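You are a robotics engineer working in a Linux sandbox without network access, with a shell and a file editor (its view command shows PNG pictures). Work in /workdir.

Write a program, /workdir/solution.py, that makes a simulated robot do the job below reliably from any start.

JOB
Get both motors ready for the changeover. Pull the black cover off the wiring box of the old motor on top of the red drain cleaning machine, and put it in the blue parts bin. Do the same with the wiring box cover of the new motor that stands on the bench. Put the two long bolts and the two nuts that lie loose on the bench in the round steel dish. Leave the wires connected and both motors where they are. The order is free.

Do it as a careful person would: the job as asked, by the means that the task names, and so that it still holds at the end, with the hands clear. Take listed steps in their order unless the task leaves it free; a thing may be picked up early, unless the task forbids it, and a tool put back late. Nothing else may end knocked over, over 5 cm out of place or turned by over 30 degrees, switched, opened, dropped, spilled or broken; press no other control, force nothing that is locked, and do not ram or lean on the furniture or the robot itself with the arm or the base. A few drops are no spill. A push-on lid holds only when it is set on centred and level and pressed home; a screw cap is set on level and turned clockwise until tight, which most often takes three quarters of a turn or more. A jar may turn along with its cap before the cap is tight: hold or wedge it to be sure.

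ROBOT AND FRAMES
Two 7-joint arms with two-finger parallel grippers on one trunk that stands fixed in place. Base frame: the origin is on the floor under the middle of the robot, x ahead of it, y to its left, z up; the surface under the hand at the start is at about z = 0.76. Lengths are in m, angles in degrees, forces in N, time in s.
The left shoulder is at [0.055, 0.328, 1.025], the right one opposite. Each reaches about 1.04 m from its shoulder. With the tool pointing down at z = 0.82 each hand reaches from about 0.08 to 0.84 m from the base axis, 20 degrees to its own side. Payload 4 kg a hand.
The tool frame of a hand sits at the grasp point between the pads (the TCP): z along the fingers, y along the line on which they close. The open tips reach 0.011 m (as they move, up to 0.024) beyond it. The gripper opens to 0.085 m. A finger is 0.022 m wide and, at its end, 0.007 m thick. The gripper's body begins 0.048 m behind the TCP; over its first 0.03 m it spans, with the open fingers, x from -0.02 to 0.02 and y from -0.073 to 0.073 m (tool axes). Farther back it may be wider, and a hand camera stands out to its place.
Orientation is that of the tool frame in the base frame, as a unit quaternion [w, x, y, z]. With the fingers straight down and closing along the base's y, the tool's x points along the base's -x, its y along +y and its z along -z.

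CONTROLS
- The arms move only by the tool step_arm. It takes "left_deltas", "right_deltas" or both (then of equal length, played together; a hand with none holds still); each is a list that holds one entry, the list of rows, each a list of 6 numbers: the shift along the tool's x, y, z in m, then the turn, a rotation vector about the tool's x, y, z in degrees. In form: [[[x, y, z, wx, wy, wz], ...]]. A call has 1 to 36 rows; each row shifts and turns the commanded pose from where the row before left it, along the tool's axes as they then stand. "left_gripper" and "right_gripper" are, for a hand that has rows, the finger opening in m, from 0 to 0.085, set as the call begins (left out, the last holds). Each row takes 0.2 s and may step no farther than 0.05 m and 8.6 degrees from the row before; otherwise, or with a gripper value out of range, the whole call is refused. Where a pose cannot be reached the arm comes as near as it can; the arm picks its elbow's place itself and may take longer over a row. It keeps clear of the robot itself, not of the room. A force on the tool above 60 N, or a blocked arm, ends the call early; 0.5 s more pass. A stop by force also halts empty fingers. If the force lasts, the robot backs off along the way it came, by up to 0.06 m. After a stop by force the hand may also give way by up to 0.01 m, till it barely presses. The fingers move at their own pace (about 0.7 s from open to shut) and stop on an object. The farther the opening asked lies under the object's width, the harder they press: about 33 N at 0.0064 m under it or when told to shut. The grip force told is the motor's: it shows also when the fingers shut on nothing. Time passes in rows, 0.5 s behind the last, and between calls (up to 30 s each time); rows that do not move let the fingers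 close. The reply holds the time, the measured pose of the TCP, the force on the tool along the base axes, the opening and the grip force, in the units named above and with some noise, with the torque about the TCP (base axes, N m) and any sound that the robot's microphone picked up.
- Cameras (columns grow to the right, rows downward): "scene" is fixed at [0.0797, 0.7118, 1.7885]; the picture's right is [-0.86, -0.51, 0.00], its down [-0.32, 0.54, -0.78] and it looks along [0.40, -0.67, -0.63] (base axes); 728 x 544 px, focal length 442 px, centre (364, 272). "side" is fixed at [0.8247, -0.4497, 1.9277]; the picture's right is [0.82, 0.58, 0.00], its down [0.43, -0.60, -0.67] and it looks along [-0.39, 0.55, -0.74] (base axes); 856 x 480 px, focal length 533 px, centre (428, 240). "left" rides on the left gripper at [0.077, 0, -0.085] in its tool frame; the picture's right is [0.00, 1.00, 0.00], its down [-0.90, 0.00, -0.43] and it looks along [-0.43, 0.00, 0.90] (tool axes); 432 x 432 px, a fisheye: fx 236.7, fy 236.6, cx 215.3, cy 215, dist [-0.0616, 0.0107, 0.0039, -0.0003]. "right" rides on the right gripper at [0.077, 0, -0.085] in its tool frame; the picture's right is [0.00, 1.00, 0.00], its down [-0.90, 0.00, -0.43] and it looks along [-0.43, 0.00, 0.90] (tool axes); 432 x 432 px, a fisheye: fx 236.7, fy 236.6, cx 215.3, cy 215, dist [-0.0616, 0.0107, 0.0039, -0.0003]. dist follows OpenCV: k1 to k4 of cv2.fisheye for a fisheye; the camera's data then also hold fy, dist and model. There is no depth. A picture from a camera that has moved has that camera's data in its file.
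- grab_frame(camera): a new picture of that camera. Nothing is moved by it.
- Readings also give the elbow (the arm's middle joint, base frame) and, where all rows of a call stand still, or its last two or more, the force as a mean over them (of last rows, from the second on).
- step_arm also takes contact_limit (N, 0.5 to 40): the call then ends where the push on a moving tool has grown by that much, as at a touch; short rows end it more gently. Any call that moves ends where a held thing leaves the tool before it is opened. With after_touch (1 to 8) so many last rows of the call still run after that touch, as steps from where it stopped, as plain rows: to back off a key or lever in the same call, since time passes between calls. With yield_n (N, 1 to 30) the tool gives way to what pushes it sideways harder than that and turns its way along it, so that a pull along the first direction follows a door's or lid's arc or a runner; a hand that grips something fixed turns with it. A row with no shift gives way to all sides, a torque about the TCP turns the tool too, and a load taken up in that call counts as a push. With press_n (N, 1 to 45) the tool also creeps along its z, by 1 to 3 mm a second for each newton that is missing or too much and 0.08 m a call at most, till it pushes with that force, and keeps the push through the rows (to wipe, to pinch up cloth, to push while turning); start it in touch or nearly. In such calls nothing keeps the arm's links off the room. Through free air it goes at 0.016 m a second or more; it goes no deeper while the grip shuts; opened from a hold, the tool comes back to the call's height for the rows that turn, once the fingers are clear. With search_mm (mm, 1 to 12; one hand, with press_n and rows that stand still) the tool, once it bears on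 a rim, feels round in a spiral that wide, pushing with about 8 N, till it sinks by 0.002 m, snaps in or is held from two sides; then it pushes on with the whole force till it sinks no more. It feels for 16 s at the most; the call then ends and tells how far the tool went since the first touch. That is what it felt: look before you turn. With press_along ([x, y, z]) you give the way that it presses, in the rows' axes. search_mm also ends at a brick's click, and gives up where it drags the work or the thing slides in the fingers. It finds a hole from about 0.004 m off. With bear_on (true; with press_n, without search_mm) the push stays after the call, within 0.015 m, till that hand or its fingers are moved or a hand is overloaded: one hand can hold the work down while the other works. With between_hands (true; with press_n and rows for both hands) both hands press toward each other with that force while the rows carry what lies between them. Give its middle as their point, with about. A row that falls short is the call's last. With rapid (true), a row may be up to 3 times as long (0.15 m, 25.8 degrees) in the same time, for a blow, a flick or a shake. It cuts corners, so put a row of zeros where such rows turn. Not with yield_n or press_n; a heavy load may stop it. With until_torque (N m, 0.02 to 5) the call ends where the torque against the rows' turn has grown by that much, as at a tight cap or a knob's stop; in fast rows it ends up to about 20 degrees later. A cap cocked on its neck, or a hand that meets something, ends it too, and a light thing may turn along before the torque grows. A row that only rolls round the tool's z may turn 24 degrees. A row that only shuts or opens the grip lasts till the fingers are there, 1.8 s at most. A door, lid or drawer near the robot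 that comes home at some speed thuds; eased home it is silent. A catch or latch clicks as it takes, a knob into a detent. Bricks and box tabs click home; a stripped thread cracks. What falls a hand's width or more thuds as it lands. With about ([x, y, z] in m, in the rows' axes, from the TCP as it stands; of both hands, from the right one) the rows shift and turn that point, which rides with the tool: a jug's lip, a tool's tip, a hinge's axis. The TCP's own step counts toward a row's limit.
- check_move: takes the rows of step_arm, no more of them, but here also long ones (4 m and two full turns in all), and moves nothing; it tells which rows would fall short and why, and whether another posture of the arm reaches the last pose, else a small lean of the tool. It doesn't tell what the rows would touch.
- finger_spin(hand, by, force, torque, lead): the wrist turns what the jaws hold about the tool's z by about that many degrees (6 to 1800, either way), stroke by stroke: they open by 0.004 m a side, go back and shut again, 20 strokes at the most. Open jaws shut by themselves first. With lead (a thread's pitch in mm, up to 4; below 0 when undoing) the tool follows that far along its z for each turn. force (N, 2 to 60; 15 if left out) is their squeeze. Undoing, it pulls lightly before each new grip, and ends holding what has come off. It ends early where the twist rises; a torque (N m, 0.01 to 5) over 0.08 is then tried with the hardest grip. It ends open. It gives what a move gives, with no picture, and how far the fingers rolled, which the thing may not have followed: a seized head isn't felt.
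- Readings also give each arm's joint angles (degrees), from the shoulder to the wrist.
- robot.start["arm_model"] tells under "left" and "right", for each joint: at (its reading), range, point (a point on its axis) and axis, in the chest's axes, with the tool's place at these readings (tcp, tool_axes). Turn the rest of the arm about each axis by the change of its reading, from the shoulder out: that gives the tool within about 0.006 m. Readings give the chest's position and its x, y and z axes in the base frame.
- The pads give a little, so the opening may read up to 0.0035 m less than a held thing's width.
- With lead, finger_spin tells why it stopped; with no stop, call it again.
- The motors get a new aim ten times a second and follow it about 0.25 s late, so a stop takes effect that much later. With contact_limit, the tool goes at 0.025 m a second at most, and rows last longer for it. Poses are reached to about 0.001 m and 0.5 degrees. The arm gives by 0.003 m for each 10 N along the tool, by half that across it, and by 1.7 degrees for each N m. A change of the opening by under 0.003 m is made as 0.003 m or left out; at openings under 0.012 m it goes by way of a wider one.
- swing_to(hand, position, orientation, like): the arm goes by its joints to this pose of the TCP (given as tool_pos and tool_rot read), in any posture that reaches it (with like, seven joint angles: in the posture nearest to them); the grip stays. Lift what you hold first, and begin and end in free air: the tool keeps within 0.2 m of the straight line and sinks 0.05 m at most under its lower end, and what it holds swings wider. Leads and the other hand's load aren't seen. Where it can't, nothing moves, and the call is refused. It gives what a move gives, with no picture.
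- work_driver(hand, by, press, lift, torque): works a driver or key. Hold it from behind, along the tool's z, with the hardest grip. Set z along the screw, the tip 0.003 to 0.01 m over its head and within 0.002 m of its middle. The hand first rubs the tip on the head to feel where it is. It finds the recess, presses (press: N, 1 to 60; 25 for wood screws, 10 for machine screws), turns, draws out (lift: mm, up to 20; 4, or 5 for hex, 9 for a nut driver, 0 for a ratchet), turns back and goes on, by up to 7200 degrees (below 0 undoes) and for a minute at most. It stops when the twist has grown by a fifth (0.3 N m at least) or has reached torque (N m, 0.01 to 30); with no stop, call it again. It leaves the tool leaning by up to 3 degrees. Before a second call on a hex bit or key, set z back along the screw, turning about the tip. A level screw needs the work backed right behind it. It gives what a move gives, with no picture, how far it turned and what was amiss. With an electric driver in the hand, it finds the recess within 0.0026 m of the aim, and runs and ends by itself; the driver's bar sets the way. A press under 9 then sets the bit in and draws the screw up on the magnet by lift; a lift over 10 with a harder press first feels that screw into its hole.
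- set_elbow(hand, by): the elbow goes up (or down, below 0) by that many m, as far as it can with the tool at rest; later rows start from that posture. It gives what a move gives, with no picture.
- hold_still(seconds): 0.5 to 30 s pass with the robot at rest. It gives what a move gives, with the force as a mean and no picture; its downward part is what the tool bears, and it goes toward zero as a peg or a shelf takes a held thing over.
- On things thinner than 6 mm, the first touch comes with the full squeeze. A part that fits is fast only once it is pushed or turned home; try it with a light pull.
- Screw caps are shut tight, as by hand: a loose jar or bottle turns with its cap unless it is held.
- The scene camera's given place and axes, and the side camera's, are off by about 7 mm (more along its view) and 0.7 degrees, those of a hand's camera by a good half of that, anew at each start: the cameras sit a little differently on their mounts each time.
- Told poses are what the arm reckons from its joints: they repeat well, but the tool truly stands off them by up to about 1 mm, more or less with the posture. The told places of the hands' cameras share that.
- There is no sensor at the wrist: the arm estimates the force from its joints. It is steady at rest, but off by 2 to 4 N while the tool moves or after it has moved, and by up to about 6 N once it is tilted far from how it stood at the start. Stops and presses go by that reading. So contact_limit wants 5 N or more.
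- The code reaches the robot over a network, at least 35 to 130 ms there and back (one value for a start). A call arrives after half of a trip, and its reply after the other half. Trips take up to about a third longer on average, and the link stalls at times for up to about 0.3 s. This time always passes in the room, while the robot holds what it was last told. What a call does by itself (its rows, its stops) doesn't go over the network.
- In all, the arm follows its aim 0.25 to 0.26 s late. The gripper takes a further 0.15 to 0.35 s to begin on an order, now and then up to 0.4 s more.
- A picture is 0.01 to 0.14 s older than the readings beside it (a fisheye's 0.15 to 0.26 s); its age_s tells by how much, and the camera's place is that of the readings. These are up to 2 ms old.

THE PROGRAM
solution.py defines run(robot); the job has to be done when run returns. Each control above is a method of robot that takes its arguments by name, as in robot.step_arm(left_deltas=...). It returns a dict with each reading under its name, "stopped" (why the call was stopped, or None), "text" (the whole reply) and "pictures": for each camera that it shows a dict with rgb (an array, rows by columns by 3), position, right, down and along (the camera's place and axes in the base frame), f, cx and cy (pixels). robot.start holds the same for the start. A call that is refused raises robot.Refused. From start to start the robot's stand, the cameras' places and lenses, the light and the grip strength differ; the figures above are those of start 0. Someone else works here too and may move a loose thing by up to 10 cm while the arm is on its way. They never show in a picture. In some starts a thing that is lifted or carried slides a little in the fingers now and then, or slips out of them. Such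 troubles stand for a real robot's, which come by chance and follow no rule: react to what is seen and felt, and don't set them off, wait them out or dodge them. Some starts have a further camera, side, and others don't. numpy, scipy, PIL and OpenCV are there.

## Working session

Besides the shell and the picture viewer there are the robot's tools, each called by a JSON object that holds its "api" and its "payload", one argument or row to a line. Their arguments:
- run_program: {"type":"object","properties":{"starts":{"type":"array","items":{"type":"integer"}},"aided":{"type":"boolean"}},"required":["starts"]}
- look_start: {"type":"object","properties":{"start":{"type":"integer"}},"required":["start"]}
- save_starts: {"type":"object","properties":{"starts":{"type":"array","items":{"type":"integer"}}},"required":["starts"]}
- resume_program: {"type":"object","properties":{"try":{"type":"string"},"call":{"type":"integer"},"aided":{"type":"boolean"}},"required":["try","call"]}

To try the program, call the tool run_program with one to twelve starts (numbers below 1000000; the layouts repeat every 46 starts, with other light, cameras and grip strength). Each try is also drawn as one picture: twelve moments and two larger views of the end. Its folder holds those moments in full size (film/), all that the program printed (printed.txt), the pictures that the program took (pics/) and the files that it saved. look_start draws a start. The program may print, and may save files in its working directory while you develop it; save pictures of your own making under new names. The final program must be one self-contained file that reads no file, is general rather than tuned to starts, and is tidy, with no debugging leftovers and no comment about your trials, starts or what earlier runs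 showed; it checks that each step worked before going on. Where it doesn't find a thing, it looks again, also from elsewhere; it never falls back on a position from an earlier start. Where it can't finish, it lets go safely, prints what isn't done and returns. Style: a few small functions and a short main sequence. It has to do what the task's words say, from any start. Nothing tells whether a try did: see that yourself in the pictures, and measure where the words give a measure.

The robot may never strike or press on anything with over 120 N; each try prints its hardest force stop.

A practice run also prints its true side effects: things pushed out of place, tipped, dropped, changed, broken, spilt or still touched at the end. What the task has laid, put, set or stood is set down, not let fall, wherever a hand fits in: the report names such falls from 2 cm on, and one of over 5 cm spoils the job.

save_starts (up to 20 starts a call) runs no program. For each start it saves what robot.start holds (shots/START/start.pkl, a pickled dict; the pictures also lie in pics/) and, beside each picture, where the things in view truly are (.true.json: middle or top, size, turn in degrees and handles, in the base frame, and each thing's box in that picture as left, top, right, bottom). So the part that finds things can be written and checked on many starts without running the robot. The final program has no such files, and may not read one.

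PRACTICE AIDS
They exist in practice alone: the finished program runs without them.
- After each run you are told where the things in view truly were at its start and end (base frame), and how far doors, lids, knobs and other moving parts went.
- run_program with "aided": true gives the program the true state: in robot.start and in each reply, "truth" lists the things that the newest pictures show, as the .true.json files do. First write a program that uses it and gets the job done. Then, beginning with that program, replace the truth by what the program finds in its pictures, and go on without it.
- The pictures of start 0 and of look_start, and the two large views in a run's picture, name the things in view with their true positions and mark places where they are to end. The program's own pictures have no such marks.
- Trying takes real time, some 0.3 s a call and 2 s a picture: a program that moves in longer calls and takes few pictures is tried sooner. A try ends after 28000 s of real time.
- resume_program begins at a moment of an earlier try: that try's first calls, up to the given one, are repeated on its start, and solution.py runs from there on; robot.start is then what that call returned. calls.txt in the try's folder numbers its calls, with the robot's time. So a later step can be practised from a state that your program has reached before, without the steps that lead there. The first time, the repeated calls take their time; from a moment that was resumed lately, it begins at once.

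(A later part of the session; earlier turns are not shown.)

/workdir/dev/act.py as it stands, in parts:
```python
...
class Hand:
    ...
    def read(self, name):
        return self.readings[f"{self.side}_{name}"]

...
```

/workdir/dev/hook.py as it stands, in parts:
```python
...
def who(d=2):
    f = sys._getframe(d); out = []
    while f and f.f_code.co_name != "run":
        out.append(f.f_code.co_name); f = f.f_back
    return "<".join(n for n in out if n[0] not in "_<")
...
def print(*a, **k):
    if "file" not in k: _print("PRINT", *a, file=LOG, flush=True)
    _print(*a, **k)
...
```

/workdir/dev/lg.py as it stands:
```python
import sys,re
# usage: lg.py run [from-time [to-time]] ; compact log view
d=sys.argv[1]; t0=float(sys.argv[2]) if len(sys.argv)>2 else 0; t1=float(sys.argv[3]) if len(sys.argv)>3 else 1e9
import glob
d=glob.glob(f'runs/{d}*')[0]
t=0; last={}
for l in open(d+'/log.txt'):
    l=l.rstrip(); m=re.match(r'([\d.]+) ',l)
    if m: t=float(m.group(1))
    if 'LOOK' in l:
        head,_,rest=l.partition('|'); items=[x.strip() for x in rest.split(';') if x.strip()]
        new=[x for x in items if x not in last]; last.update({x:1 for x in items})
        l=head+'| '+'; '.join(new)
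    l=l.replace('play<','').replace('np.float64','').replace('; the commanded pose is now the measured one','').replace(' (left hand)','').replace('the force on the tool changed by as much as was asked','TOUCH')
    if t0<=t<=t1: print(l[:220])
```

```bash
cd /workdir; python3 dev/lg.py 026_start15 30 130 | cut -c1-200 | grep -v "^    \(dish\|motor\|bin\|machine\)" | head -60; echo ......; python3 dev/lg.py 026_start15 360 470 | cut -c1-200 | head -70
```

```text
32.9 go<go_home [0.3696 0.2999 1.1303] w 0.0853 0.1 F [0.4, -2.8, 0.7] q [36 -2 30 92  1 89 -6]
35.2 swing<tried<go_home [0.3999 0.1195 1.1295] w 0.0853 0.1 F [-1.0, 0.2, 0.6] q [ 74  16  59  79 -13  92  13]
37.8 go<travel<views<first<search<pull_cover<tried [ 0.3982 -0.1912  1.0513] w 0.0853 0.1 F [-1.7, -1.2, 2.7] q [ 68  32  33  72 -39  68  61]
    LOOK p005 views<first<search<pull_cover<tried | 
43.1 go<pull_cover<tried [ 0.2806 -0.22    1.0125] w 0.0853 0.1 F [-0.7, 0.2, 2.8] q [101  37  12 124 -57 -63  94]
45.0 go<take_cover<pull_cover<tried [ 0.2816 -0.2807  0.8709] w 0.0853 0.1 F [-1.8, -2.3, 3.0] q [ 92  61   1 110 -54 -74  90]
    LOOK p006 take_cover<pull_cover<tried | 
    cover [ 0.0012  0.0016  0.007   0.7347  0.1043 -0.5306] 0.4013395009347647
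47.6 go<take_cover<pull_cover<tried [ 0.2746 -0.2788  0.8722] w 0.0853 0.0 F [-0.9, -2.2, 2.6] q [ 93  60   0 111 -54 -74  90]
    LOOK p007 take_cover<pull_cover<tried | 
    cover [ 0.0018  0.0011  0.0034 -0.3166  0.0867  0.1627] 0.399466959148361
50.3 go<take_cover<pull_cover<tried [ 0.2852 -0.3388  0.8678] w 0.0853 0.1 F [-1.4, -0.7, 1.6] q [ 91  62   1  99 -56 -68  98]
52.1 feel<take_cover<pull_cover<tried [ 0.3081 -0.3564  0.8624] w 0.0853 0.0 F [-2.0, 0.0, 3.2] q [ 89  64   2  95 -53 -66  98]
53.9 grip<take_cover<pull_cover<tried [ 0.3076 -0.3569  0.8642] w 0.08 34.7 F [-0.5, -2.6, 3.3] q [ 89  64   2  95 -53 -66  98]
55.4 feel<take_cover<pull_cover<tried [ 0.2887 -0.3565  0.8668] w 0.08 34.7 F [0.4, -1.9, -0.5] q [ 91  63   1  96 -56 -66 100]
58.6 go<pull_cover<tried [ 0.4481 -0.2072  1.0268] w 0.08 34.7 F [-3.1, -2.4, 2.4] q [ 70  36   6 120 -28 -57  91]
65.1 go<go_home<drop<tried [0.367  0.2992 1.1315] w 0.08 34.5 F [0.0, -1.6, 1.6] q [ 111  -28   69   93 -154  -98  139]
PRINT going home: refused: it found no way there; nothing moved
PRINT going home: refused: it found no way there; nothing moved
PRINT going home: refused: it found no way there; nothing moved
68.1 go<drop<tried [0.4052 0.0544 1.0645] w 0.08 34.4 F [-1.1, -1.0, -0.5] q [ 176  -38   94   86 -134  -94   79]
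PRINT drop: a move fell short
69.2 go<travel<put_cover<tried<deliver [0.4032 0.0614 1.0605] w 0.08 34.9 F [-2.1, -1.7, -0.1] q [ 175  -38   94   86 -134  -95   71]
PRINT new: a move fell short
71.2 go<go_home<tried<deliver [0.3693 0.3003 1.1304] w 0.08 34.6 F [-1.6, -2.3, -0.2] q [ 123  -42   59   93 -143 -108  121]
PRINT going home: refused: it found no way there; nothing moved
PRINT going home: refused: it found no way there; nothing moved
PRINT going home: refused: it found no way there; nothing moved
79.4 go<travel<put_cover<tried<deliver [0.3704 0.2912 0.9796] w 0.08 34.2 F [-1.3, -0.9, 1.7] q [ 103  -40   82  117 -157  -63 -120]
    LOOK p008 put_cover<tried<deliver | new cover [0.37, 0.325, 0.98] -90.0/20
    cover [-0.005  -0.0013 -0.0045 -0.5611 -3.0653  0.4433] 0.6545665952594902
    place 0.022049177698766576 0.0038133017075026865 28.999999999908123
83.8 go<put_cover<tried<deliver [0.3712 0.1622 0.9129] w 0.08 34.2 F [0.0, -0.6, 2.0] q [ 126  -44   96  127 -152  -38 -134]
90.1 feel<put_cover<tried<deliver [0.3712 0.1615 0.7809] w 0.08 34.5 F [-0.8, -1.9, 2.5] q [ 144  -51  128  133 -133  -13 -138] stopped in row 27: TOUCH; the commanded pose now lies on the row's line,
91.9 grip<release<put_cover<tried<deliver [0.3712 0.1615 0.781 ] w 0.0853 0.0 F [-0.8, -2.0, 2.1] q [ 144  -51  128  133 -133  -13 -138]
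94.3 go<put_cover<tried<deliver [0.371  0.2917 0.9801] w 0.0853 0.1 F [-0.1, -3.6, 0.0] q [ 104  -42   80  117 -154  -64 -123]
    LOOK p009 put_cover<tried<deliver | new cover [0.372, 0.196, 0.767] -91.0/0
96.9 go<rise<let_go<tried<deliver [0.3709 0.2924 1.0199] w 0.0853 0.1 F [-1.2, -3.0, 0.2] q [ 102  -40   75  112 -158  -71 -123]
98.3 grip<let_go<tried<deliver [0.371  0.2924 1.0199] w 0.0853 0.0 F [-0.5, -2.6, 0.3] q [ 102  -40   76  112 -158  -71 -123]
105.8 go<go_home [0.3701 0.3006 1.1289] w 0.0853 0.0 F [-1.9, 0.0, -0.1] q [ 123  -43   59   93 -142 -108  121]
116.8 swing<tried<go_home [0.3997 0.1203 1.1299] w 0.0853 0.1 F [-1.2, -2.7, 1.4] q [ 74  15  58  80 -13  92  13]
122.2 go<travel<views<first<search<pull_cover<tried [0.4301 0.1998 1.1699] w 0.0853 0.0 F [-2.9, -1.2, 1.8] q [  56  -11    0  118   59   62 -175]
    LOOK p010 views<first<search<pull_cover<tried | 
127.8 go<pull_cover<tried [0.5394 0.0901 1.2865] w 0.0853 0.1 F [-3.0, -0.9, 1.7] q [ -61  -28  -88  102   60   30 -169]
129.8 go<take_cover<pull_cover<tried [0.6379 0.0896 1.2661] w 0.0853 0.1 F [-2.3, -1.2, 3.3] q [ -85  -38  -93   96   43   13 -158]
    LOOK p011 take_cover<pull_cover<tried | 
    cover [-0.0018  0.0006  0.0075 -0.9109 -0.455  -0.4305] 0.38596555434784613
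......
360.4 go<go_home<tried [0.3701 0.3001 1.1302] w 0.0853 0.1 F [-0.2, -1.9, 0.0] q [ 87  -9  72  93   8  89 -15]
362.6 swing<tried<go_home<tried [0.3999 0.1195 1.13  ] w 0.0853 0.0 F [-2.9, -0.6, 2.5] q [ 74  16  58  79 -13  92  13]
PRINT    now [([0.545, 0.126, 0.763], -92.0, 180)]
365.4 go<travel<views<first<pick_cover<tried [0.4004 0.0902 1.0498] w 0.0853 0.1 F [-1.6, -1.5, 3.8] q [ 55  10  44 103 -34  69  91]
    LOOK p025 views<first<pick_cover<tried | bolt bin [0.376, 0.241, 0.822] -81.0/0; new cover [0.38, 0.237, 0.767] -81.0/0
    cover [ 0.5494  0.1273 86.9329] 0.9825 0.75 0.9090907644955828
    cover [-0.0023  0.0045 -0.0088 -0.5593  0.6669  0.5499] 0.7308932569291633
373.6 go<travel<pick_cover<tried [0.5427 0.0753 0.8241] w 0.0853 0.1 F [0.0, -1.5, 0.8] q [ 64  65  75  82 -58  78 -77]
374.4 go<take_cover<pick_cover<tried [0.5422 0.0753 0.8239] w 0.0853 0.1 F [-0.4, -1.4, 1.2] q [ 65  65  75  82 -58  78 -77]
    LOOK p026 take_cover<pick_cover<tried | 
    cover [ 0.0014  0.0001  0.0006  0.1499 -2.691   0.0085] 0.6786206352697036
376.9 go<take_cover<pick_cover<tried [0.5414 0.0755 0.8242] w 0.0853 0.0 F [0.7, -0.1, -0.7] q [ 65  66  75  80 -56  79 -79]
    LOOK p027 take_cover<pick_cover<tried | 
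    cover [-0.0001 -0.0002 -0.0003 -0.4872  0.0514  0.0341] 0.6737653302881246
379.6 go<take_cover<pick_cover<tried [0.5424 0.0786 0.8019] w 0.0853 0.0 F [-1.8, -1.5, 2.1] q [ 65  68  74  82 -58  76 -78]
381.4 feel<take_cover<pick_cover<tried [0.5425 0.0812 0.7743] w 0.0853 0.1 F [-0.9, -2.3, 3.5] q [ 65  70  73  83 -60  73 -77]
383.2 grip<take_cover<pick_cover<tried [0.5422 0.0807 0.7753] w 0.08 35.4 F [-2.1, -1.6, 4.6] q [ 65  70  73  83 -60  74 -77]
384.6 feel<take_cover<pick_cover<tried [0.5421 0.0805 0.7945] w 0.08 35.0 F [-0.3, -1.9, -1.9] q [ 65  68  74  83 -58  75 -78]
PRINT   picked 2
387.2 go<rise<travel<put_cover<tried<deliver [0.5429 0.0794 1.0191] w 0.08 35.8 F [-0.8, -1.7, 1.5] q [ 63  53  83  63 -46  99 -85]
390.0 go<travel<put_cover<tried<deliver [0.3698 0.1114 0.9808] w 0.08 35.3 F [-3.7, -1.5, 1.6] q [ 93  54  95  95 -33  90 -86]
    LOOK p028 put_cover<tried<deliver | old cover [0.37, 0.158, 0.978] -90.0/168
    cover [ 0.0008 -0.0007 -0.0028  0.766   3.7452 -0.2571] 0.6085956931540377
    bin [   0.3907    0.2871 -106.3196] 0.8675 0.35 0.20564825772736858
    bin [  0.4306   0.3082 -93.6219] 0.925 0.6 0.3153758135710639
393.1 go<rise<travel<views<first<search<put_cover<tried<deliver [0.3694 0.1113 1.0202] w 0.08 34.6 F [-1.5, -1.6, -0.7] q [ 93  50  97  90 -30  94 -86]
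398.7 go<travel<views<first<search<put_cover<tried<deliver [0.4011 0.2791 1.0508] w 0.08 35.5 F [0.3, -4.5, 0.4] q [ 38  10  61 105 -32  82 121]
    LOOK p029 views<first<search<put_cover<tried<deliver | old cover [0.401, 0.232, 1.052] 90.0/163
401.6 go<travel<views<first<search<put_cover<tried<deliver [0.3297 0.1701 1.0506] w 0.08 35.5 F [-1.2, -1.1, 0.4] q [ 55  -6  46 115 -23  66  89]
    LOOK p030 views<first<search<put_cover<tried<deliver | old cover [0.33, 0.124, 1.052] 90.0/163
404.6 go<travel<views<first<search<put_cover<tried<deliver [0.481  0.2091 1.0501] w 0.08 35.7 F [-4.2, -1.3, 2.5] q [ 37  22  55  92 -42  85 115]
    LOOK p031 views<first<search<put_cover<tried<deliver | old cover [0.48, 0.162, 1.052] 90.0/163
    bin [  0.2484   0.2789 -96.0099] 1.0 0.45 0.30966238883611635
407.7 go<travel<views<first<search<put_cover<tried<deliver [0.4004 0.0894 1.0496] w 0.08 36.0 F [-0.4, -2.6, 0.3] q [ 62  11  53 103 -36  69  93]
    LOOK p032 views<first<search<put_cover<tried<deliver | old cover [0.401, 0.043, 1.051] 90.0/163
410.8 go<travel<views<first<search<put_cover<tried<deliver [ 0.4809 -0.0304  1.0498] w 0.08 35.4 F [-2.2, -2.4, -0.2] q [ 58  30  49  81 -48  77  86]
    LOOK p033 views<first<search<put_cover<tried<deliver | old cover [0.481, -0.077, 1.051] 90.0/163
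413.9 go<travel<views<first<search<put_cover<tried<deliver [ 0.3305 -0.0907  1.0502] w 0.08 35.8 F [-0.4, -1.1, -0.6] q [ 84  17  50  97 -38  61  68]
    LOOK p034 views<first<search<put_cover<tried<deliver | old cover [0.331, -0.137, 1.052] 90.0/163
416.8 go<travel<views<first<search<put_cover<tried<deliver [ 0.3999 -0.19    1.0494] w 0.08 35.1 F [-1.5, -1.7, 1.5] q [ 75  34  48  73 -48  71  66]
    LOOK p035 views<first<search<put_cover<tried<deliver | old cover [0.4, -0.236, 1.051] 90.0/163
PRINT old: no bin is to be seen
421.4 go<go_home<tried<deliver [0.37   0.2994 1.1309] w 0.08 35.3 F [-0.6, -0.5, 1.7] q [ 87  -8  72  93   8  89 -14]
423.6 swing<tried<go_home<tried<deliver [0.4004 0.12   1.13  ] w 0.08 35.7 F [-0.5, 0.1, 0.9] q [ 74  16  58  79 -13  92  13]
426.5 go<travel<put_cover<tried<deliver [0.3702 0.2902 0.9796] w 0.08 35.1 F [0.2, -1.4, 2.5] q [ 17   8  34 117 -26  66 119]
    LOOK p036 put_cover<tried<deliver | old cover [0.37, 0.244, 0.977] 90.0/168
    cover [-0.0012  0.0007 -0.0008  0.5187  1.5305 -0.0925] 0.6206686117909886
    bin [  0.4116   0.2906 -81.2976] 1.0 0.25 0.7981529957969654
429.6 go<rise<travel<views<first<search<put_cover<tried<deliver [0.3704 0.2903 1.02  ] w 0.08 35.5 F [0.7, -1.1, -1.0] q [ 18   4  33 112 -23  72 114]
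430.8 go<travel<views<first<search<put_cover<tried<deliver [0.4004 0.2796 1.0507] w 0.08 35.2 F [-1.4, -1.6, -0.7] q [ 16   8  34 104 -29  79 116]
    LOOK p037 views<first<search<put_cover<tried<deliver | old cover [0.4, 0.233, 1.052] 90.0/163
433.7 go<travel<views<first<search<put_cover<tried<deliver [0.3301 0.1694 1.0497] w 0.08 35.5 F [-0.5, -1.9, -0.3] q [ 28  -4  21 115 -26  67  93]
    LOOK p038 views<first<search<put_cover<tried<deliver | old cover [0.33, 0.123, 1.051] 90.0/163
436.6 go<travel<views<first<search<put_cover<tried<deliver [0.4808 0.2096 1.0493] w 0.08 34.9 F [-1.2, -2.0, -1.8] q [ 20  18  29  92 -34  78 107]
    LOOK p039 views<first<search<put_cover<tried<deliver | old cover [0.48, 0.163, 1.051] 90.0/163
    bin [   0.2526    0.2833 -105.1367] 1.0 0.5 0.31486927175896057
439.8 go<travel<views<first<search<put_cover<tried<deliver [0.4005 0.0899 1.0506] w 0.08 35.4 F [0.5, -2.6, 0.3] q [ 36   8  21 102 -30  66  86]
    LOOK p040 views<first<search<put_cover<tried<deliver | old cover [0.401, 0.044, 1.052] 90.0/163
442.9 go<travel<views<first<search<put_cover<tried<deliver [ 0.4802 -0.0315  1.0503] w 0.08 35.4 F [-0.8, -1.0, 0.9] q [ 41  25  20  81 -34  68  76]
    LOOK p041 views<first<search<put_cover<tried<deliver | old cover [0.48, -0.078, 1.052] 90.0/163
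446.0 go<travel<views<first<search<put_cover<tried<deliver [ 0.3306 -0.0892  1.0504] w 0.08 35.1 F [-1.0, -1.1, 2.4] q [ 61  14  18  96 -27  56  59]
    LOOK p042 views<first<search<put_cover<tried<deliver | old cover [0.331, -0.136, 1.052] 90.0/163
448.9 go<travel<views<first<search<put_cover<tried<deliver [ 0.4    -0.1905  1.0488] w 0.08 35.3 F [-1.1, -0.9, 0.2] q [ 58  30  16  72 -29  64  54]
    LOOK p043 views<first<search<put_cover<tried<deliver | old cover [0.4, -0.237, 1.051] 90.0/163
PRINT old: no bin is to be seen
453.6 go<go_home<tried<deliver [0.3698 0.3    1.1324] w 0.08 35.4 F [-1.5, -1.7, 1.0] q [45 -2 39 92  1 90 -6]
455.6 swing<tried<go_home<tried<deliver [0.4003 0.1195 1.1306] w 0.08 35.0 F [-0.7, 0.1, 0.8] q [ 74  16  58  79 -13  92  13]
458.5 go<travel<put_cover<tried<deliver [0.369  0.2901 0.9779] w 0.08 35.9 F [0.6, -0.1, 1.5] q [ 19   8  35 117 -26  66 119]
    LOOK p044 put_cover<tried<deliver | old cover [0.369, 0.244, 0.976] 90.0/168
    cover [-0.0013  0.0008 -0.001   0.2587  1.5171 -0.0409] 0.6300433832355954
```

```bash
cd /workdir; python3 dev/lg.py 026_start15 312 360 | cut -c1-200 | head -30; echo ......; python3 dev/lg.py 026_start22 455 500 | cut -c1-200 | head -30
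```

```text
314.2 go<go_home<drop<tried [0.371  0.3004 1.131 ] w 0.0853 0.1 F [0.1, -1.3, 0.2] q [67 -3 59 93  3 89 -8]
316.1 swing<tried<go_home<drop<tried [0.4004 0.1201 1.1294] w 0.0853 0.1 F [1.6, -0.6, 1.5] q [ 74  16  59  79 -13  92  13]
PRINT DROP old binend [0.53 0.2  0.92] [([0.545, 0.126, 0.763], -92.0, 180)]
318.8 go<travel<views<first<pick_cover<tried [0.4003 0.0897 1.0503] w 0.0853 0.0 F [-1.0, -1.2, 4.3] q [ 55  10  45 103 -34  68  91]
    LOOK p023 views<first<pick_cover<tried | nut [0.469, -0.101, 0.764] -90.0/0; new cover [0.371, 0.196, 0.767] -91.0/0; old cover [0.545, 0.126, 0.763] -92.0/180
    cover [ 0.5453  0.1278 87.862 ] 0.985 0.75 0.8933106133292162
    cover [ -0.0023  -0.0028  -0.0184 -11.3713  -9.5685   0.6444] 0.557125389634564
324.1 go<travel<pick_cover<tried [0.549  0.1288 0.8911] w 0.0832 2.8 F [-2.4, 1.4, 3.3] q [ 54  37  44  95 -26  48  89] stopped in row 9: the force on the tool passed its limit at 60 N (the readings a
PRINT old: stopped in row 9: the force on the tool passed its limit at 60 N (the readings are from after the stop)
325.7 go<rise<let_go<tried [0.5473 0.1275 1.0194] w 0.0813 0.1 F [-0.7, 0.2, -0.3] q [ 57  29  50  83 -18  66  84]
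327.3 grip<let_go<tried [0.5474 0.1275 1.0192] w 0.0853 0.0 F [-0.7, 0.2, -0.4] q [ 57  29  50  83 -18  66  84]
330.5 go<go_home<tried [0.3703 0.3006 1.1298] w 0.0853 0.1 F [0.0, -2.3, 1.1] q [ 85  -8  72  93   7  89 -13]
332.6 swing<tried<go_home<tried [0.3997 0.1199 1.1299] w 0.0853 0.1 F [-0.5, -0.6, 1.0] q [ 74  16  58  79 -13  92  13]
PRINT    now [([0.545, 0.126, 0.763], -92.0, 180)]
335.4 go<travel<views<first<pick_cover<tried [0.4005 0.0894 1.0504] w 0.0853 0.1 F [-2.0, -1.6, 2.8] q [ 57  10  47 103 -35  69  92]
    LOOK p024 views<first<pick_cover<tried | bolt bin [0.382, 0.202, 0.822] -91.0/0; new cover [0.385, 0.197, 0.767] -92.0/0
    cover [ 0.5485  0.1272 85.6814] 0.9875 0.75 0.923473627491541
    cover [-0.0022 -0.0098  0.0014 35.7926 -2.5078  3.7619] 0.564586750073809
340.3 grip<slide_clear<best_grasp<pick_cover<tried [0.4006 0.0895 1.0503] w 0.0 31.3 F [-1.9, -1.5, 2.8] q [ 57  10  47 103 -35  69  92]
343.1 go<travel<hover<slide_clear<best_grasp<pick_cover<tried [0.5384 0.124  0.8737] w 0.0 30.8 F [-0.4, -1.4, 2.2] q [ 52  46  51  87 -38  66  52]
347.2 feel<slide_clear<best_grasp<pick_cover<tried [0.5386 0.1236 0.8014] w 0.0 31.7 F [-2.4, -1.3, 2.8] q [ 50  52  48  90 -44  58  57] stopped in row 17: TOUCH; the commanded pose now lies on the ro
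351.4 slide_clear<best_grasp<pick_cover<tried [0.5395 0.191  0.8009] w 0.0 31.0 F [-0.3, -5.9, 11.1] q [ 44  50  47  95 -43  55  64]
352.4 go<slide_clear<best_grasp<pick_cover<tried [0.5377 0.193  0.8569] w 0.0 31.7 F [-0.4, -2.1, 0.1] q [ 45  44  50  93 -38  60  61]
PRINT old: the hand cannot get there
354.8 go<rise<let_go<tried [0.5382 0.193  1.0185] w 0.0 31.6 F [0.3, -1.9, 1.1] q [ 48  34  57  78 -28  83  53]
358.0 grip<let_go<tried [0.538  0.1934 1.0191] w 0.0853 0.0 F [-0.1, -2.2, 1.3] q [ 48  34  57  78 -28  83  53]
......
455.2 go<take_cover<pick_cover<tried [ 0.53   -0.0164  0.8107] w 0.0851 0.0 F [0.2, -1.4, 0.8] q [ 61  70  65  58 -52  90 -62]
457.0 feel<take_cover<pick_cover<tried [ 0.527  -0.013   0.7845] w 0.0851 0.1 F [1.4, -1.4, 0.4] q [ 62  71  64  62 -52  86 -61]
458.9 grip<take_cover<pick_cover<tried [ 0.5272 -0.0132  0.7853] w 0.0802 33.3 F [2.2, -2.4, 2.2] q [ 62  71  64  62 -52  86 -61]
460.5 feel<take_cover<pick_cover<tried [ 0.5333 -0.011   0.8036] w 0.0802 33.1 F [1.7, 0.2, -0.4] q [ 61  70  64  60 -51  88 -61]
PRINT   picked 0
462.3 go<rise<travel<put_cover<tried<deliver [ 0.5318 -0.0121  1.0201] w 0.0802 33.1 F [1.3, -1.5, -1.7] q [ 53  57  67  35 -46 114 -70]
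464.5 go<travel<put_cover<tried<deliver [0.4694 0.1587 0.9798] w 0.0802 33.5 F [1.7, -1.0, -1.9] q [ 75  54  89  85 -34  88 -80]
    LOOK p039 put_cover<tried<deliver | nut [0.57, -0.049, 0.764] -89.0/0; new cover [0.469, 0.125, 0.97] 90.0/5
    cover [ 0.0015  0.0007 -0.0027 -0.2569 -2.0539 -0.5678] 0.558754869493283
    bin [0.4729 0.2488 0.6332] 1.0 0.9 0.9562282044920082
    place 0.01943497526654625 0.005916188079909096 25.999999999918668
468.3 go<put_cover<tried<deliver [0.4724 0.2853 0.9218] w 0.0802 33.4 F [1.3, -1.5, 0.3] q [ 69  57  87 101 -33  70 -68]
474.3 feel<put_cover<tried<deliver [0.4727 0.2851 0.7883] w 0.0802 33.4 F [1.3, 2.4, 2.4] q [ 65  68  75 108 -47  57 -65]
475.9 grip<release<put_cover<tried<deliver [0.4723 0.2845 0.7867] w 0.0851 0.0 F [1.2, -1.8, -0.6] q [ 65  68  75 107 -47  57 -66]
479.0 go<put_cover<tried<deliver [0.4689 0.1591 0.9798] w 0.0851 0.1 F [1.1, -1.1, -1.9] q [ 75  54  89  85 -35  88 -79]
    LOOK p040 put_cover<tried<deliver | new cover [0.471, 0.252, 0.767] 91.0/0
    bin [ 0.4717  0.2502 -0.1142] 1.0 1.0 0.796891759078079
481.4 go<rise<let_go<tried<deliver [0.4692 0.1594 1.0211] w 0.0851 0.0 F [1.8, -1.9, -1.2] q [ 75  51  90  81 -32  93 -80]
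482.8 grip<let_go<tried<deliver [0.4693 0.1594 1.0206] w 0.0851 0.1 F [1.9, -1.8, -1.1] q [ 75  51  90  81 -32  93 -80]
```

```bash
cd /workdir; python3 dev/lg.py 026_start22 | grep -n -A75 "DROP new indish" | cut -c1-190 | grep -v go_home | head -70
```

```text
94:PRINT DROP new indish [ 0.43 -0.03  0.83] [([0.451, -0.073, 0.797], -65.0, 0)]
95-163.8 go<travel<views<first<pick_cover<tried [0.5078 0.1406 1.05  ] w 0.0851 0.0 F [2.6, 1.4, -0.3] q [ 34  24  41  86 -41  80 103]
96-    LOOK p016 views<first<pick_cover<tried | dish [0.441, -0.07, 0.777] -89.0/0; new cover [0.451, -0.073, 0.797] -65.0/0
97-    cover [ 0.4556 -0.0836 99.1756] 0.785 1.0 0.9110203400688752
98-    cover [ 0.0012  0.0027  0.0177  6.7449 -7.324  13.1921] 0.3343668569136551
99-168.9 grip<slide_clear<best_grasp<pick_cover<tried [0.5076 0.1407 1.0502] w 0.0 27.3 F [2.6, 1.5, -0.5] q [ 34  24  41  87 -41  80 103]
100-172.4 go<hover<slide_clear<best_grasp<pick_cover<tried [ 0.4171 -0.0588  0.8833] w 0.0 27.4 F [1.0, -2.0, 0.0] q [ 76  46  53  84 -38  69  27]
101-175.8 feel<slide_clear<best_grasp<pick_cover<tried [ 0.4177 -0.0589  0.8249] w 0.0 28.5 F [0.8, -0.6, 1.5] q [ 75  51  50  88 -42  62  30] stopped in row 14: TOUCH; the commanded pose no
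102-180.3 slide_clear<best_grasp<pick_cover<tried [0.4539 0.0004 0.8169] w 0.0 27.4 F [1.0, -0.9, 3.4] q [ 67  49  48  92 -42  58  38]
103-182.0 go<slide_clear<best_grasp<pick_cover<tried [0.4533 0.0011 0.8745] w 0.0 26.9 F [1.8, 0.3, -0.3] q [ 68  44  50  89 -36  64  35]
104-PRINT new: the hand cannot get there
105-183.4 go<rise<let_go<tried [0.4537 0.0009 1.0205] w 0.0 27.2 F [0.9, -0.5, 0.7] q [ 70  36  56  74 -30  85  28]
106-185.6 grip<let_go<tried [0.4535 0.0006 1.0193] w 0.0847 0.2 F [1.7, -0.7, -1.2] q [ 70  36  56  74 -29  84  28]
109-PRINT    now [([0.499, -0.005, 0.78], -59.0, 26)]
110-192.9 go<travel<views<first<pick_cover<tried [0.507  0.1407 1.0499] w 0.0847 0.1 F [0.7, 0.7, -0.3] q [ 35  24  41  86 -41  80 103]
111-    LOOK p017 views<first<pick_cover<tried | dish [0.44, -0.07, 0.777] -89.0/0; bolt [0.511, 0.08, 0.769] -87.0/0; new cover [0.499, -0.005, 0.78] -59.0/26
112-    cover [  0.4956  -0.0137 -58.9633] 0.9625 1.0 0.9829815587212573
113-    cover [ -0.0045   0.0056   0.0066 -23.3411   0.1703   0.757 ] 0.6263582013098792
114-197.7 go<travel<pick_cover<tried [0.4898 0.0463 0.8383] w 0.0847 0.1 F [0.1, -1.0, 2.6] q [ 42  51  40  83 -51  79  69]
115-198.4 go<take_cover<pick_cover<tried [0.4885 0.0463 0.8383] w 0.0847 0.0 F [3.3, -0.9, 1.0] q [ 42  51  40  83 -51  78  69]
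116-    LOOK p018 take_cover<pick_cover<tried | 
117-    cover [-0.0016  0.0024  0.0025 -2.0692 -2.0369 -0.2476] 0.6422022443386581
118-200.9 go<take_cover<pick_cover<tried [0.488  0.0491 0.8397] w 0.0847 0.0 F [0.5, 0.9, -0.4] q [ 40  51  39  84 -53  78  71]
119-    LOOK p019 take_cover<pick_cover<tried | 
120-    cover [ 0.0001 -0.0002 -0.0001  0.0834 -0.1269  0.0288] 0.6329467330667707
121-203.3 go<take_cover<pick_cover<tried [0.4819 0.0427 0.8196] w 0.0847 0.1 F [2.9, 0.2, 0.1] q [ 40  52  38  86 -54  76  72]
122-205.4 feel<take_cover<pick_cover<tried [0.4754 0.033  0.7986] w 0.0847 0.0 F [2.0, 0.0, 2.0] q [ 42  54  37  87 -56  73  73] stopped in row 6: TOUCH; the commanded pose now lies on the r
123-206.2 go<take_cover<pick_cover<tried [0.48   0.0425 0.8204] w 0.0847 0.1 F [1.1, -1.2, 1.0] q [ 41  52  38  87 -54  75  72]
124-208.5 feel<take_cover<pick_cover<tried [0.4726 0.0314 0.7995] w 0.0847 0.2 F [1.0, 0.0, 3.2] q [ 42  53  36  87 -55  73  72] stopped in row 6: TOUCH; the commanded pose now lies on the r
125-209.2 go<take_cover<pick_cover<tried [0.483  0.0446 0.8176] w 0.0847 0.1 F [2.1, 0.9, 1.1] q [ 39  52  36  86 -54  76  73]
126-211.4 feel<take_cover<pick_cover<tried [0.4769 0.0345 0.7976] w 0.0851 0.1 F [2.3, 0.1, 2.7] q [ 40  53  35  87 -54  73  72] stopped in row 6: TOUCH; the commanded pose now lies on the r
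127-212.8 grip<take_cover<pick_cover<tried [0.4772 0.0349 0.7976] w 0.0851 0.0 F [2.0, 0.3, 3.3] q [ 40  53  35  87 -54  73  72]
128-213.6 go<take_cover<pick_cover<tried [0.4827 0.0403 0.814 ] w 0.0847 0.1 F [2.5, -1.5, 0.7] q [ 40  52  36  86 -53  74  71]
129-PRINT new: the cover did not come off
130-215.3 go<rise<let_go<tried [0.483  0.0402 1.0207] w 0.0847 0.1 F [0.7, 0.7, -1.3] q [ 40  38  40  70 -44  96  54]
131-216.7 grip<let_go<tried [0.4832 0.0402 1.0206] w 0.0847 0.1 F [0.4, 0.9, -1.3] q [ 40  38  40  70 -44  96  54]
134-PRINT    now [([0.499, -0.006, 0.781], -57.0, 26)]
135-223.6 go<travel<views<first<pick_cover<tried [0.5068 0.1398 1.0504] w 0.0847 0.0 F [0.9, 0.4, -0.4] q [ 35  23  41  87 -41  80 103]
136-    LOOK p020 views<first<pick_cover<tried | bolt [0.513, 0.08, 0.769] -89.0/0; new cover [0.499, -0.006, 0.781] -57.0/26
137-    cover [  0.4947  -0.0138 -56.0524] 0.9525 1.0 0.9805659120435976
138-    cover [ -0.0041   0.0064   0.0094 -24.7869   1.8853  -0.9038] 0.6455187997826568
139-229.0 go<travel<pick_cover<tried [0.4897 0.0462 0.8396] w 0.0847 0.1 F [0.9, 0.1, 1.0] q [ 41  52  40  81 -51  81  67]
140-229.7 go<take_cover<pick_cover<tried [0.4895 0.046  0.8386] w 0.0847 0.0 F [1.1, -0.7, 0.2] q [ 41  52  40  81 -51  81  67]
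141-    LOOK p021 take_cover<pick_cover<tried | 
142-    cover [-0.0009  0.0027  0.0001 -1.1215 -3.2872 -0.4896] 0.6670147012946428
143-232.9 go<take_cover<pick_cover<tried [0.4881 0.0494 0.8383] w 0.0847 0.0 F [1.7, 0.5, 1.2] q [ 40  51  39  85 -54  79  71]
144-    LOOK p022 take_cover<pick_cover<tried | 
145-    cover [-0.0002  0.0004 -0.0004 -0.4286 -0.7608  0.2266] 0.6179344045376504
146-235.2 go<take_cover<pick_cover<tried [0.4805 0.0422 0.8202] w 0.0847 0.1 F [0.5, 0.2, -0.5] q [ 40  52  38  86 -55  76  72]
147-237.3 feel<take_cover<pick_cover<tried [0.4747 0.0338 0.7984] w 0.0847 0.1 F [1.2, 1.2, 1.3] q [ 41  53  37  88 -57  73  73] stopped in row 6: TOUCH; the commanded pose now lies on the r
148-238.1 go<take_cover<pick_cover<tried [0.4788 0.042  0.8214] w 0.0847 0.0 F [1.9, -0.5, -0.1] q [ 40  52  38  86 -55  76  72]
149-240.1 feel<take_cover<pick_cover<tried [0.4724 0.0315 0.7996] w 0.0847 0.0 F [2.2, 0.8, 2.3] q [ 41  53  36  88 -57  73  73] stopped in row 6: TOUCH; the commanded pose now lies on the r
150-241.0 go<take_cover<pick_cover<tried [0.4825 0.0442 0.8193] w 0.0847 0.1 F [0.9, 0.7, 0.2] q [ 39  52  37  86 -55  76  72]
151-243.0 feel<take_cover<pick_cover<tried [0.4753 0.0339 0.7989] w 0.0847 0.0 F [2.8, -1.2, 2.9] q [ 40  53  35  88 -56  73  72] stopped in row 6: TOUCH; the commanded pose now lies on the 
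152-244.4 grip<take_cover<pick_cover<tried [0.4755 0.0344 0.7987] w 0.0847 0.0 F [2.7, -1.1, 3.0] q [ 40  53  35  88 -56  73  72]
153-245.9 go<take_cover<pick_cover<tried [0.4819 0.0393 0.8169] w 0.0847 0.1 F [1.6, -0.1, 1.8] q [ 39  52  36  86 -54  75  71]
154-PRINT new: the cover did not come off
155-247.9 go<rise<let_go<tried [0.482  0.0407 1.0198] w 0.0847 0.0 F [0.4, -1.2, 0.6] q [ 40  38  40  71 -46  96  54]
156-249.2 grip<let_go<tried [0.4819 0.0405 1.0191] w 0.0847 0.1 F [0.4, -1.0, 0.6] q [ 40  38  40  71 -46  96  54]
159-PRINT    now [([0.498, -0.007, 0.781], -56.0, 26)]
160-256.1 go<travel<views<first<pick_cover<tried [0.5077 0.1411 1.0496] w 0.0847 0.1 F [0.7, -0.6, 0.2] q [ 35  24  41  86 -41  80 103]
161-    LOOK p023 views<first<pick_cover<tried | bolt [0.514, 0.08, 0.769] -89.0/0; new cover [0.498, -0.007, 0.781] -56.0/26
162-    cover [  0.4948  -0.0152 -55.3671] 0.96 1.0 0.9856850098948621
163-    cover [ -0.0035   0.0054   0.0046 -23.1987  -0.9807  -0.2265] 0.6241884864624353
164-260.7 go<travel<pick_cover<tried [0.4784 0.0526 0.8372] w 0.0847 0.0 F [-0.7, -1.4, 0.0] q [ 39  45  38 101 -64  66  84]
165-261.5 go<take_cover<pick_cover<tried [0.4779 0.0517 0.8381] w 0.0847 0.0 F [0.3, 0.1, -0.2] q [ 40  44  38 100 -63  66  82]
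166-    LOOK p024 take_cover<pick_cover<tried | 
167-    cover [-0.001   0.0018  0.0049 -2.5586  2.1102  0.035 ] 0.634348621082436
168-263.9 go<take_cover<pick_cover<tried [0.481  0.052  0.8383] w 0.0847 0.1 F [0.3, -1.3, 1.2] q [ 38  46  37  96 -62  70  80]
169-    LOOK p025 take_cover<pick_cover<tried | 
```

```bash
cd /workdir; cat > dev/f2.py <<'EOF'
import glob,re,sys
for d in sorted(glob.glob('runs/*')):
    try: L=open(d+'/log.txt').read().split('\n')
    except: continue
    tg=None;n=0
    for l in L:
        m=re.match(r'([\d.]+) (\S+) \[(.*?)\] w ([\d.]+)',l)
        if not m: continue
        t=float(m.group(1)); who=m.group(2); p=m.group(3)
        if 'grip<' in who and ('pick_part' in who or 'take_cover' in who): tg=t; pg=p; wg=m.group(4); n+=1
        if 'left the tool' in l and tg: print(d[5:],n,f'{t-tg:.1f}s',who.replace('play<','')[:45],'from',pg,wg,'at',p)
EOF
python3 dev/f2.py
```

```text
010_start0 3 6.9s go<travel<search<put_part<stow_parts from  0.4803 -0.0077  0.7859 0.016 at  0.3555 -0.1594  1.0334
011_start2 9 1.4s go<hover<put_part<tried<deliver<stow_parts from 0.5053 0.0897 0.7858 0.0096 at 0.5028 0.081  0.8965
013_start12 8 3.3s go<take_cover<pull_cover<tried<stow_cover from  0.4072 -0.315   0.8644 0.08 at  0.3661 -0.2427  0.8746
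018_start16 6 2.5s go<hover<put_part<tried<deliver<stow_parts<tr from 0.3811 0.123  0.786  0.0095 at 0.3774 0.0589 0.8545
018_start17 10 8.0s go<travel<put_cover<tried<deliver<stow_cover from  0.4109 -0.313   0.8655 0.0801 at 0.4401 0.1008 1.0199
018_start21 4 2.0s go<hover<put_part<tried<deliver<stow_parts<tr from 0.5285 0.09   0.7845 0.018 at 0.4592 0.0345 0.8554
022_start19 2 2.1s go<hover<put_part<tried<deliver<stow_parts from  0.5193 -0.0497  0.7857 0.0187 at  0.4142 -0.0763  0.8547
022_start19 13 5.4s go<go_home<drop<tried from 0.5994 0.1183 0.7762 0.08 at 0.4605 0.227  1.0851
022_start19 15 4.9s go<go_home<drop<tried from 0.4963 0.0704 0.7756 0.08 at 0.4134 0.2222 1.092 
023_start19 2 1.8s go<hover<put_part<tried<deliver<stow_parts<tr from  0.5204 -0.0477  0.7862 0.0187 at  0.4268 -0.0727  0.8547
023_start19 8 3.6s go<hover<put_part<tried<deliver<stow_parts<tr from 0.3806 0.0742 0.7855 0.0095 at  0.3748 -0.0486  0.8547
023_start20 8 1.5s go<hover<put_part<tried<deliver<stow_parts<tr from 0.4077 0.0303 0.7852 0.0095 at 0.3963 0.0072 0.8554
023_start22 12 10.2s go<put_cover<tried<deliver<stow_cover from 0.7819 0.1938 1.2711 0.0802 at 0.4704 0.2852 0.9348
023_start22 13 7.3s go<travel<put_cover<tried<deliver<stow_cover from  0.4115 -0.3153  0.8645 0.0802 at 0.5042 0.1255 1.0236
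025_start27 10 7.2s go<travel<put_cover<tried<deliver<stow_cover from  0.4135 -0.3097  0.8622 0.0801 at 0.514  0.0684 1.0227
025_start27 11 4.9s go<travel<put_cover<tried<deliver<stow_cover from 0.638  0.0825 0.7873 0.0784 at 0.5742 0.1093 1.0201
025_start27 12 2.9s go<rise<travel<put_cover<tried<deliver<stow_c from 0.6289 0.1038 0.7792 0.0784 at 0.6283 0.1045 0.9381
025_start27 13 15.9s feel<put_cover<tried<deliver<stow_cover from 0.6237 0.1187 0.7789 0.0789 at 0.47   0.2415 0.7984
```

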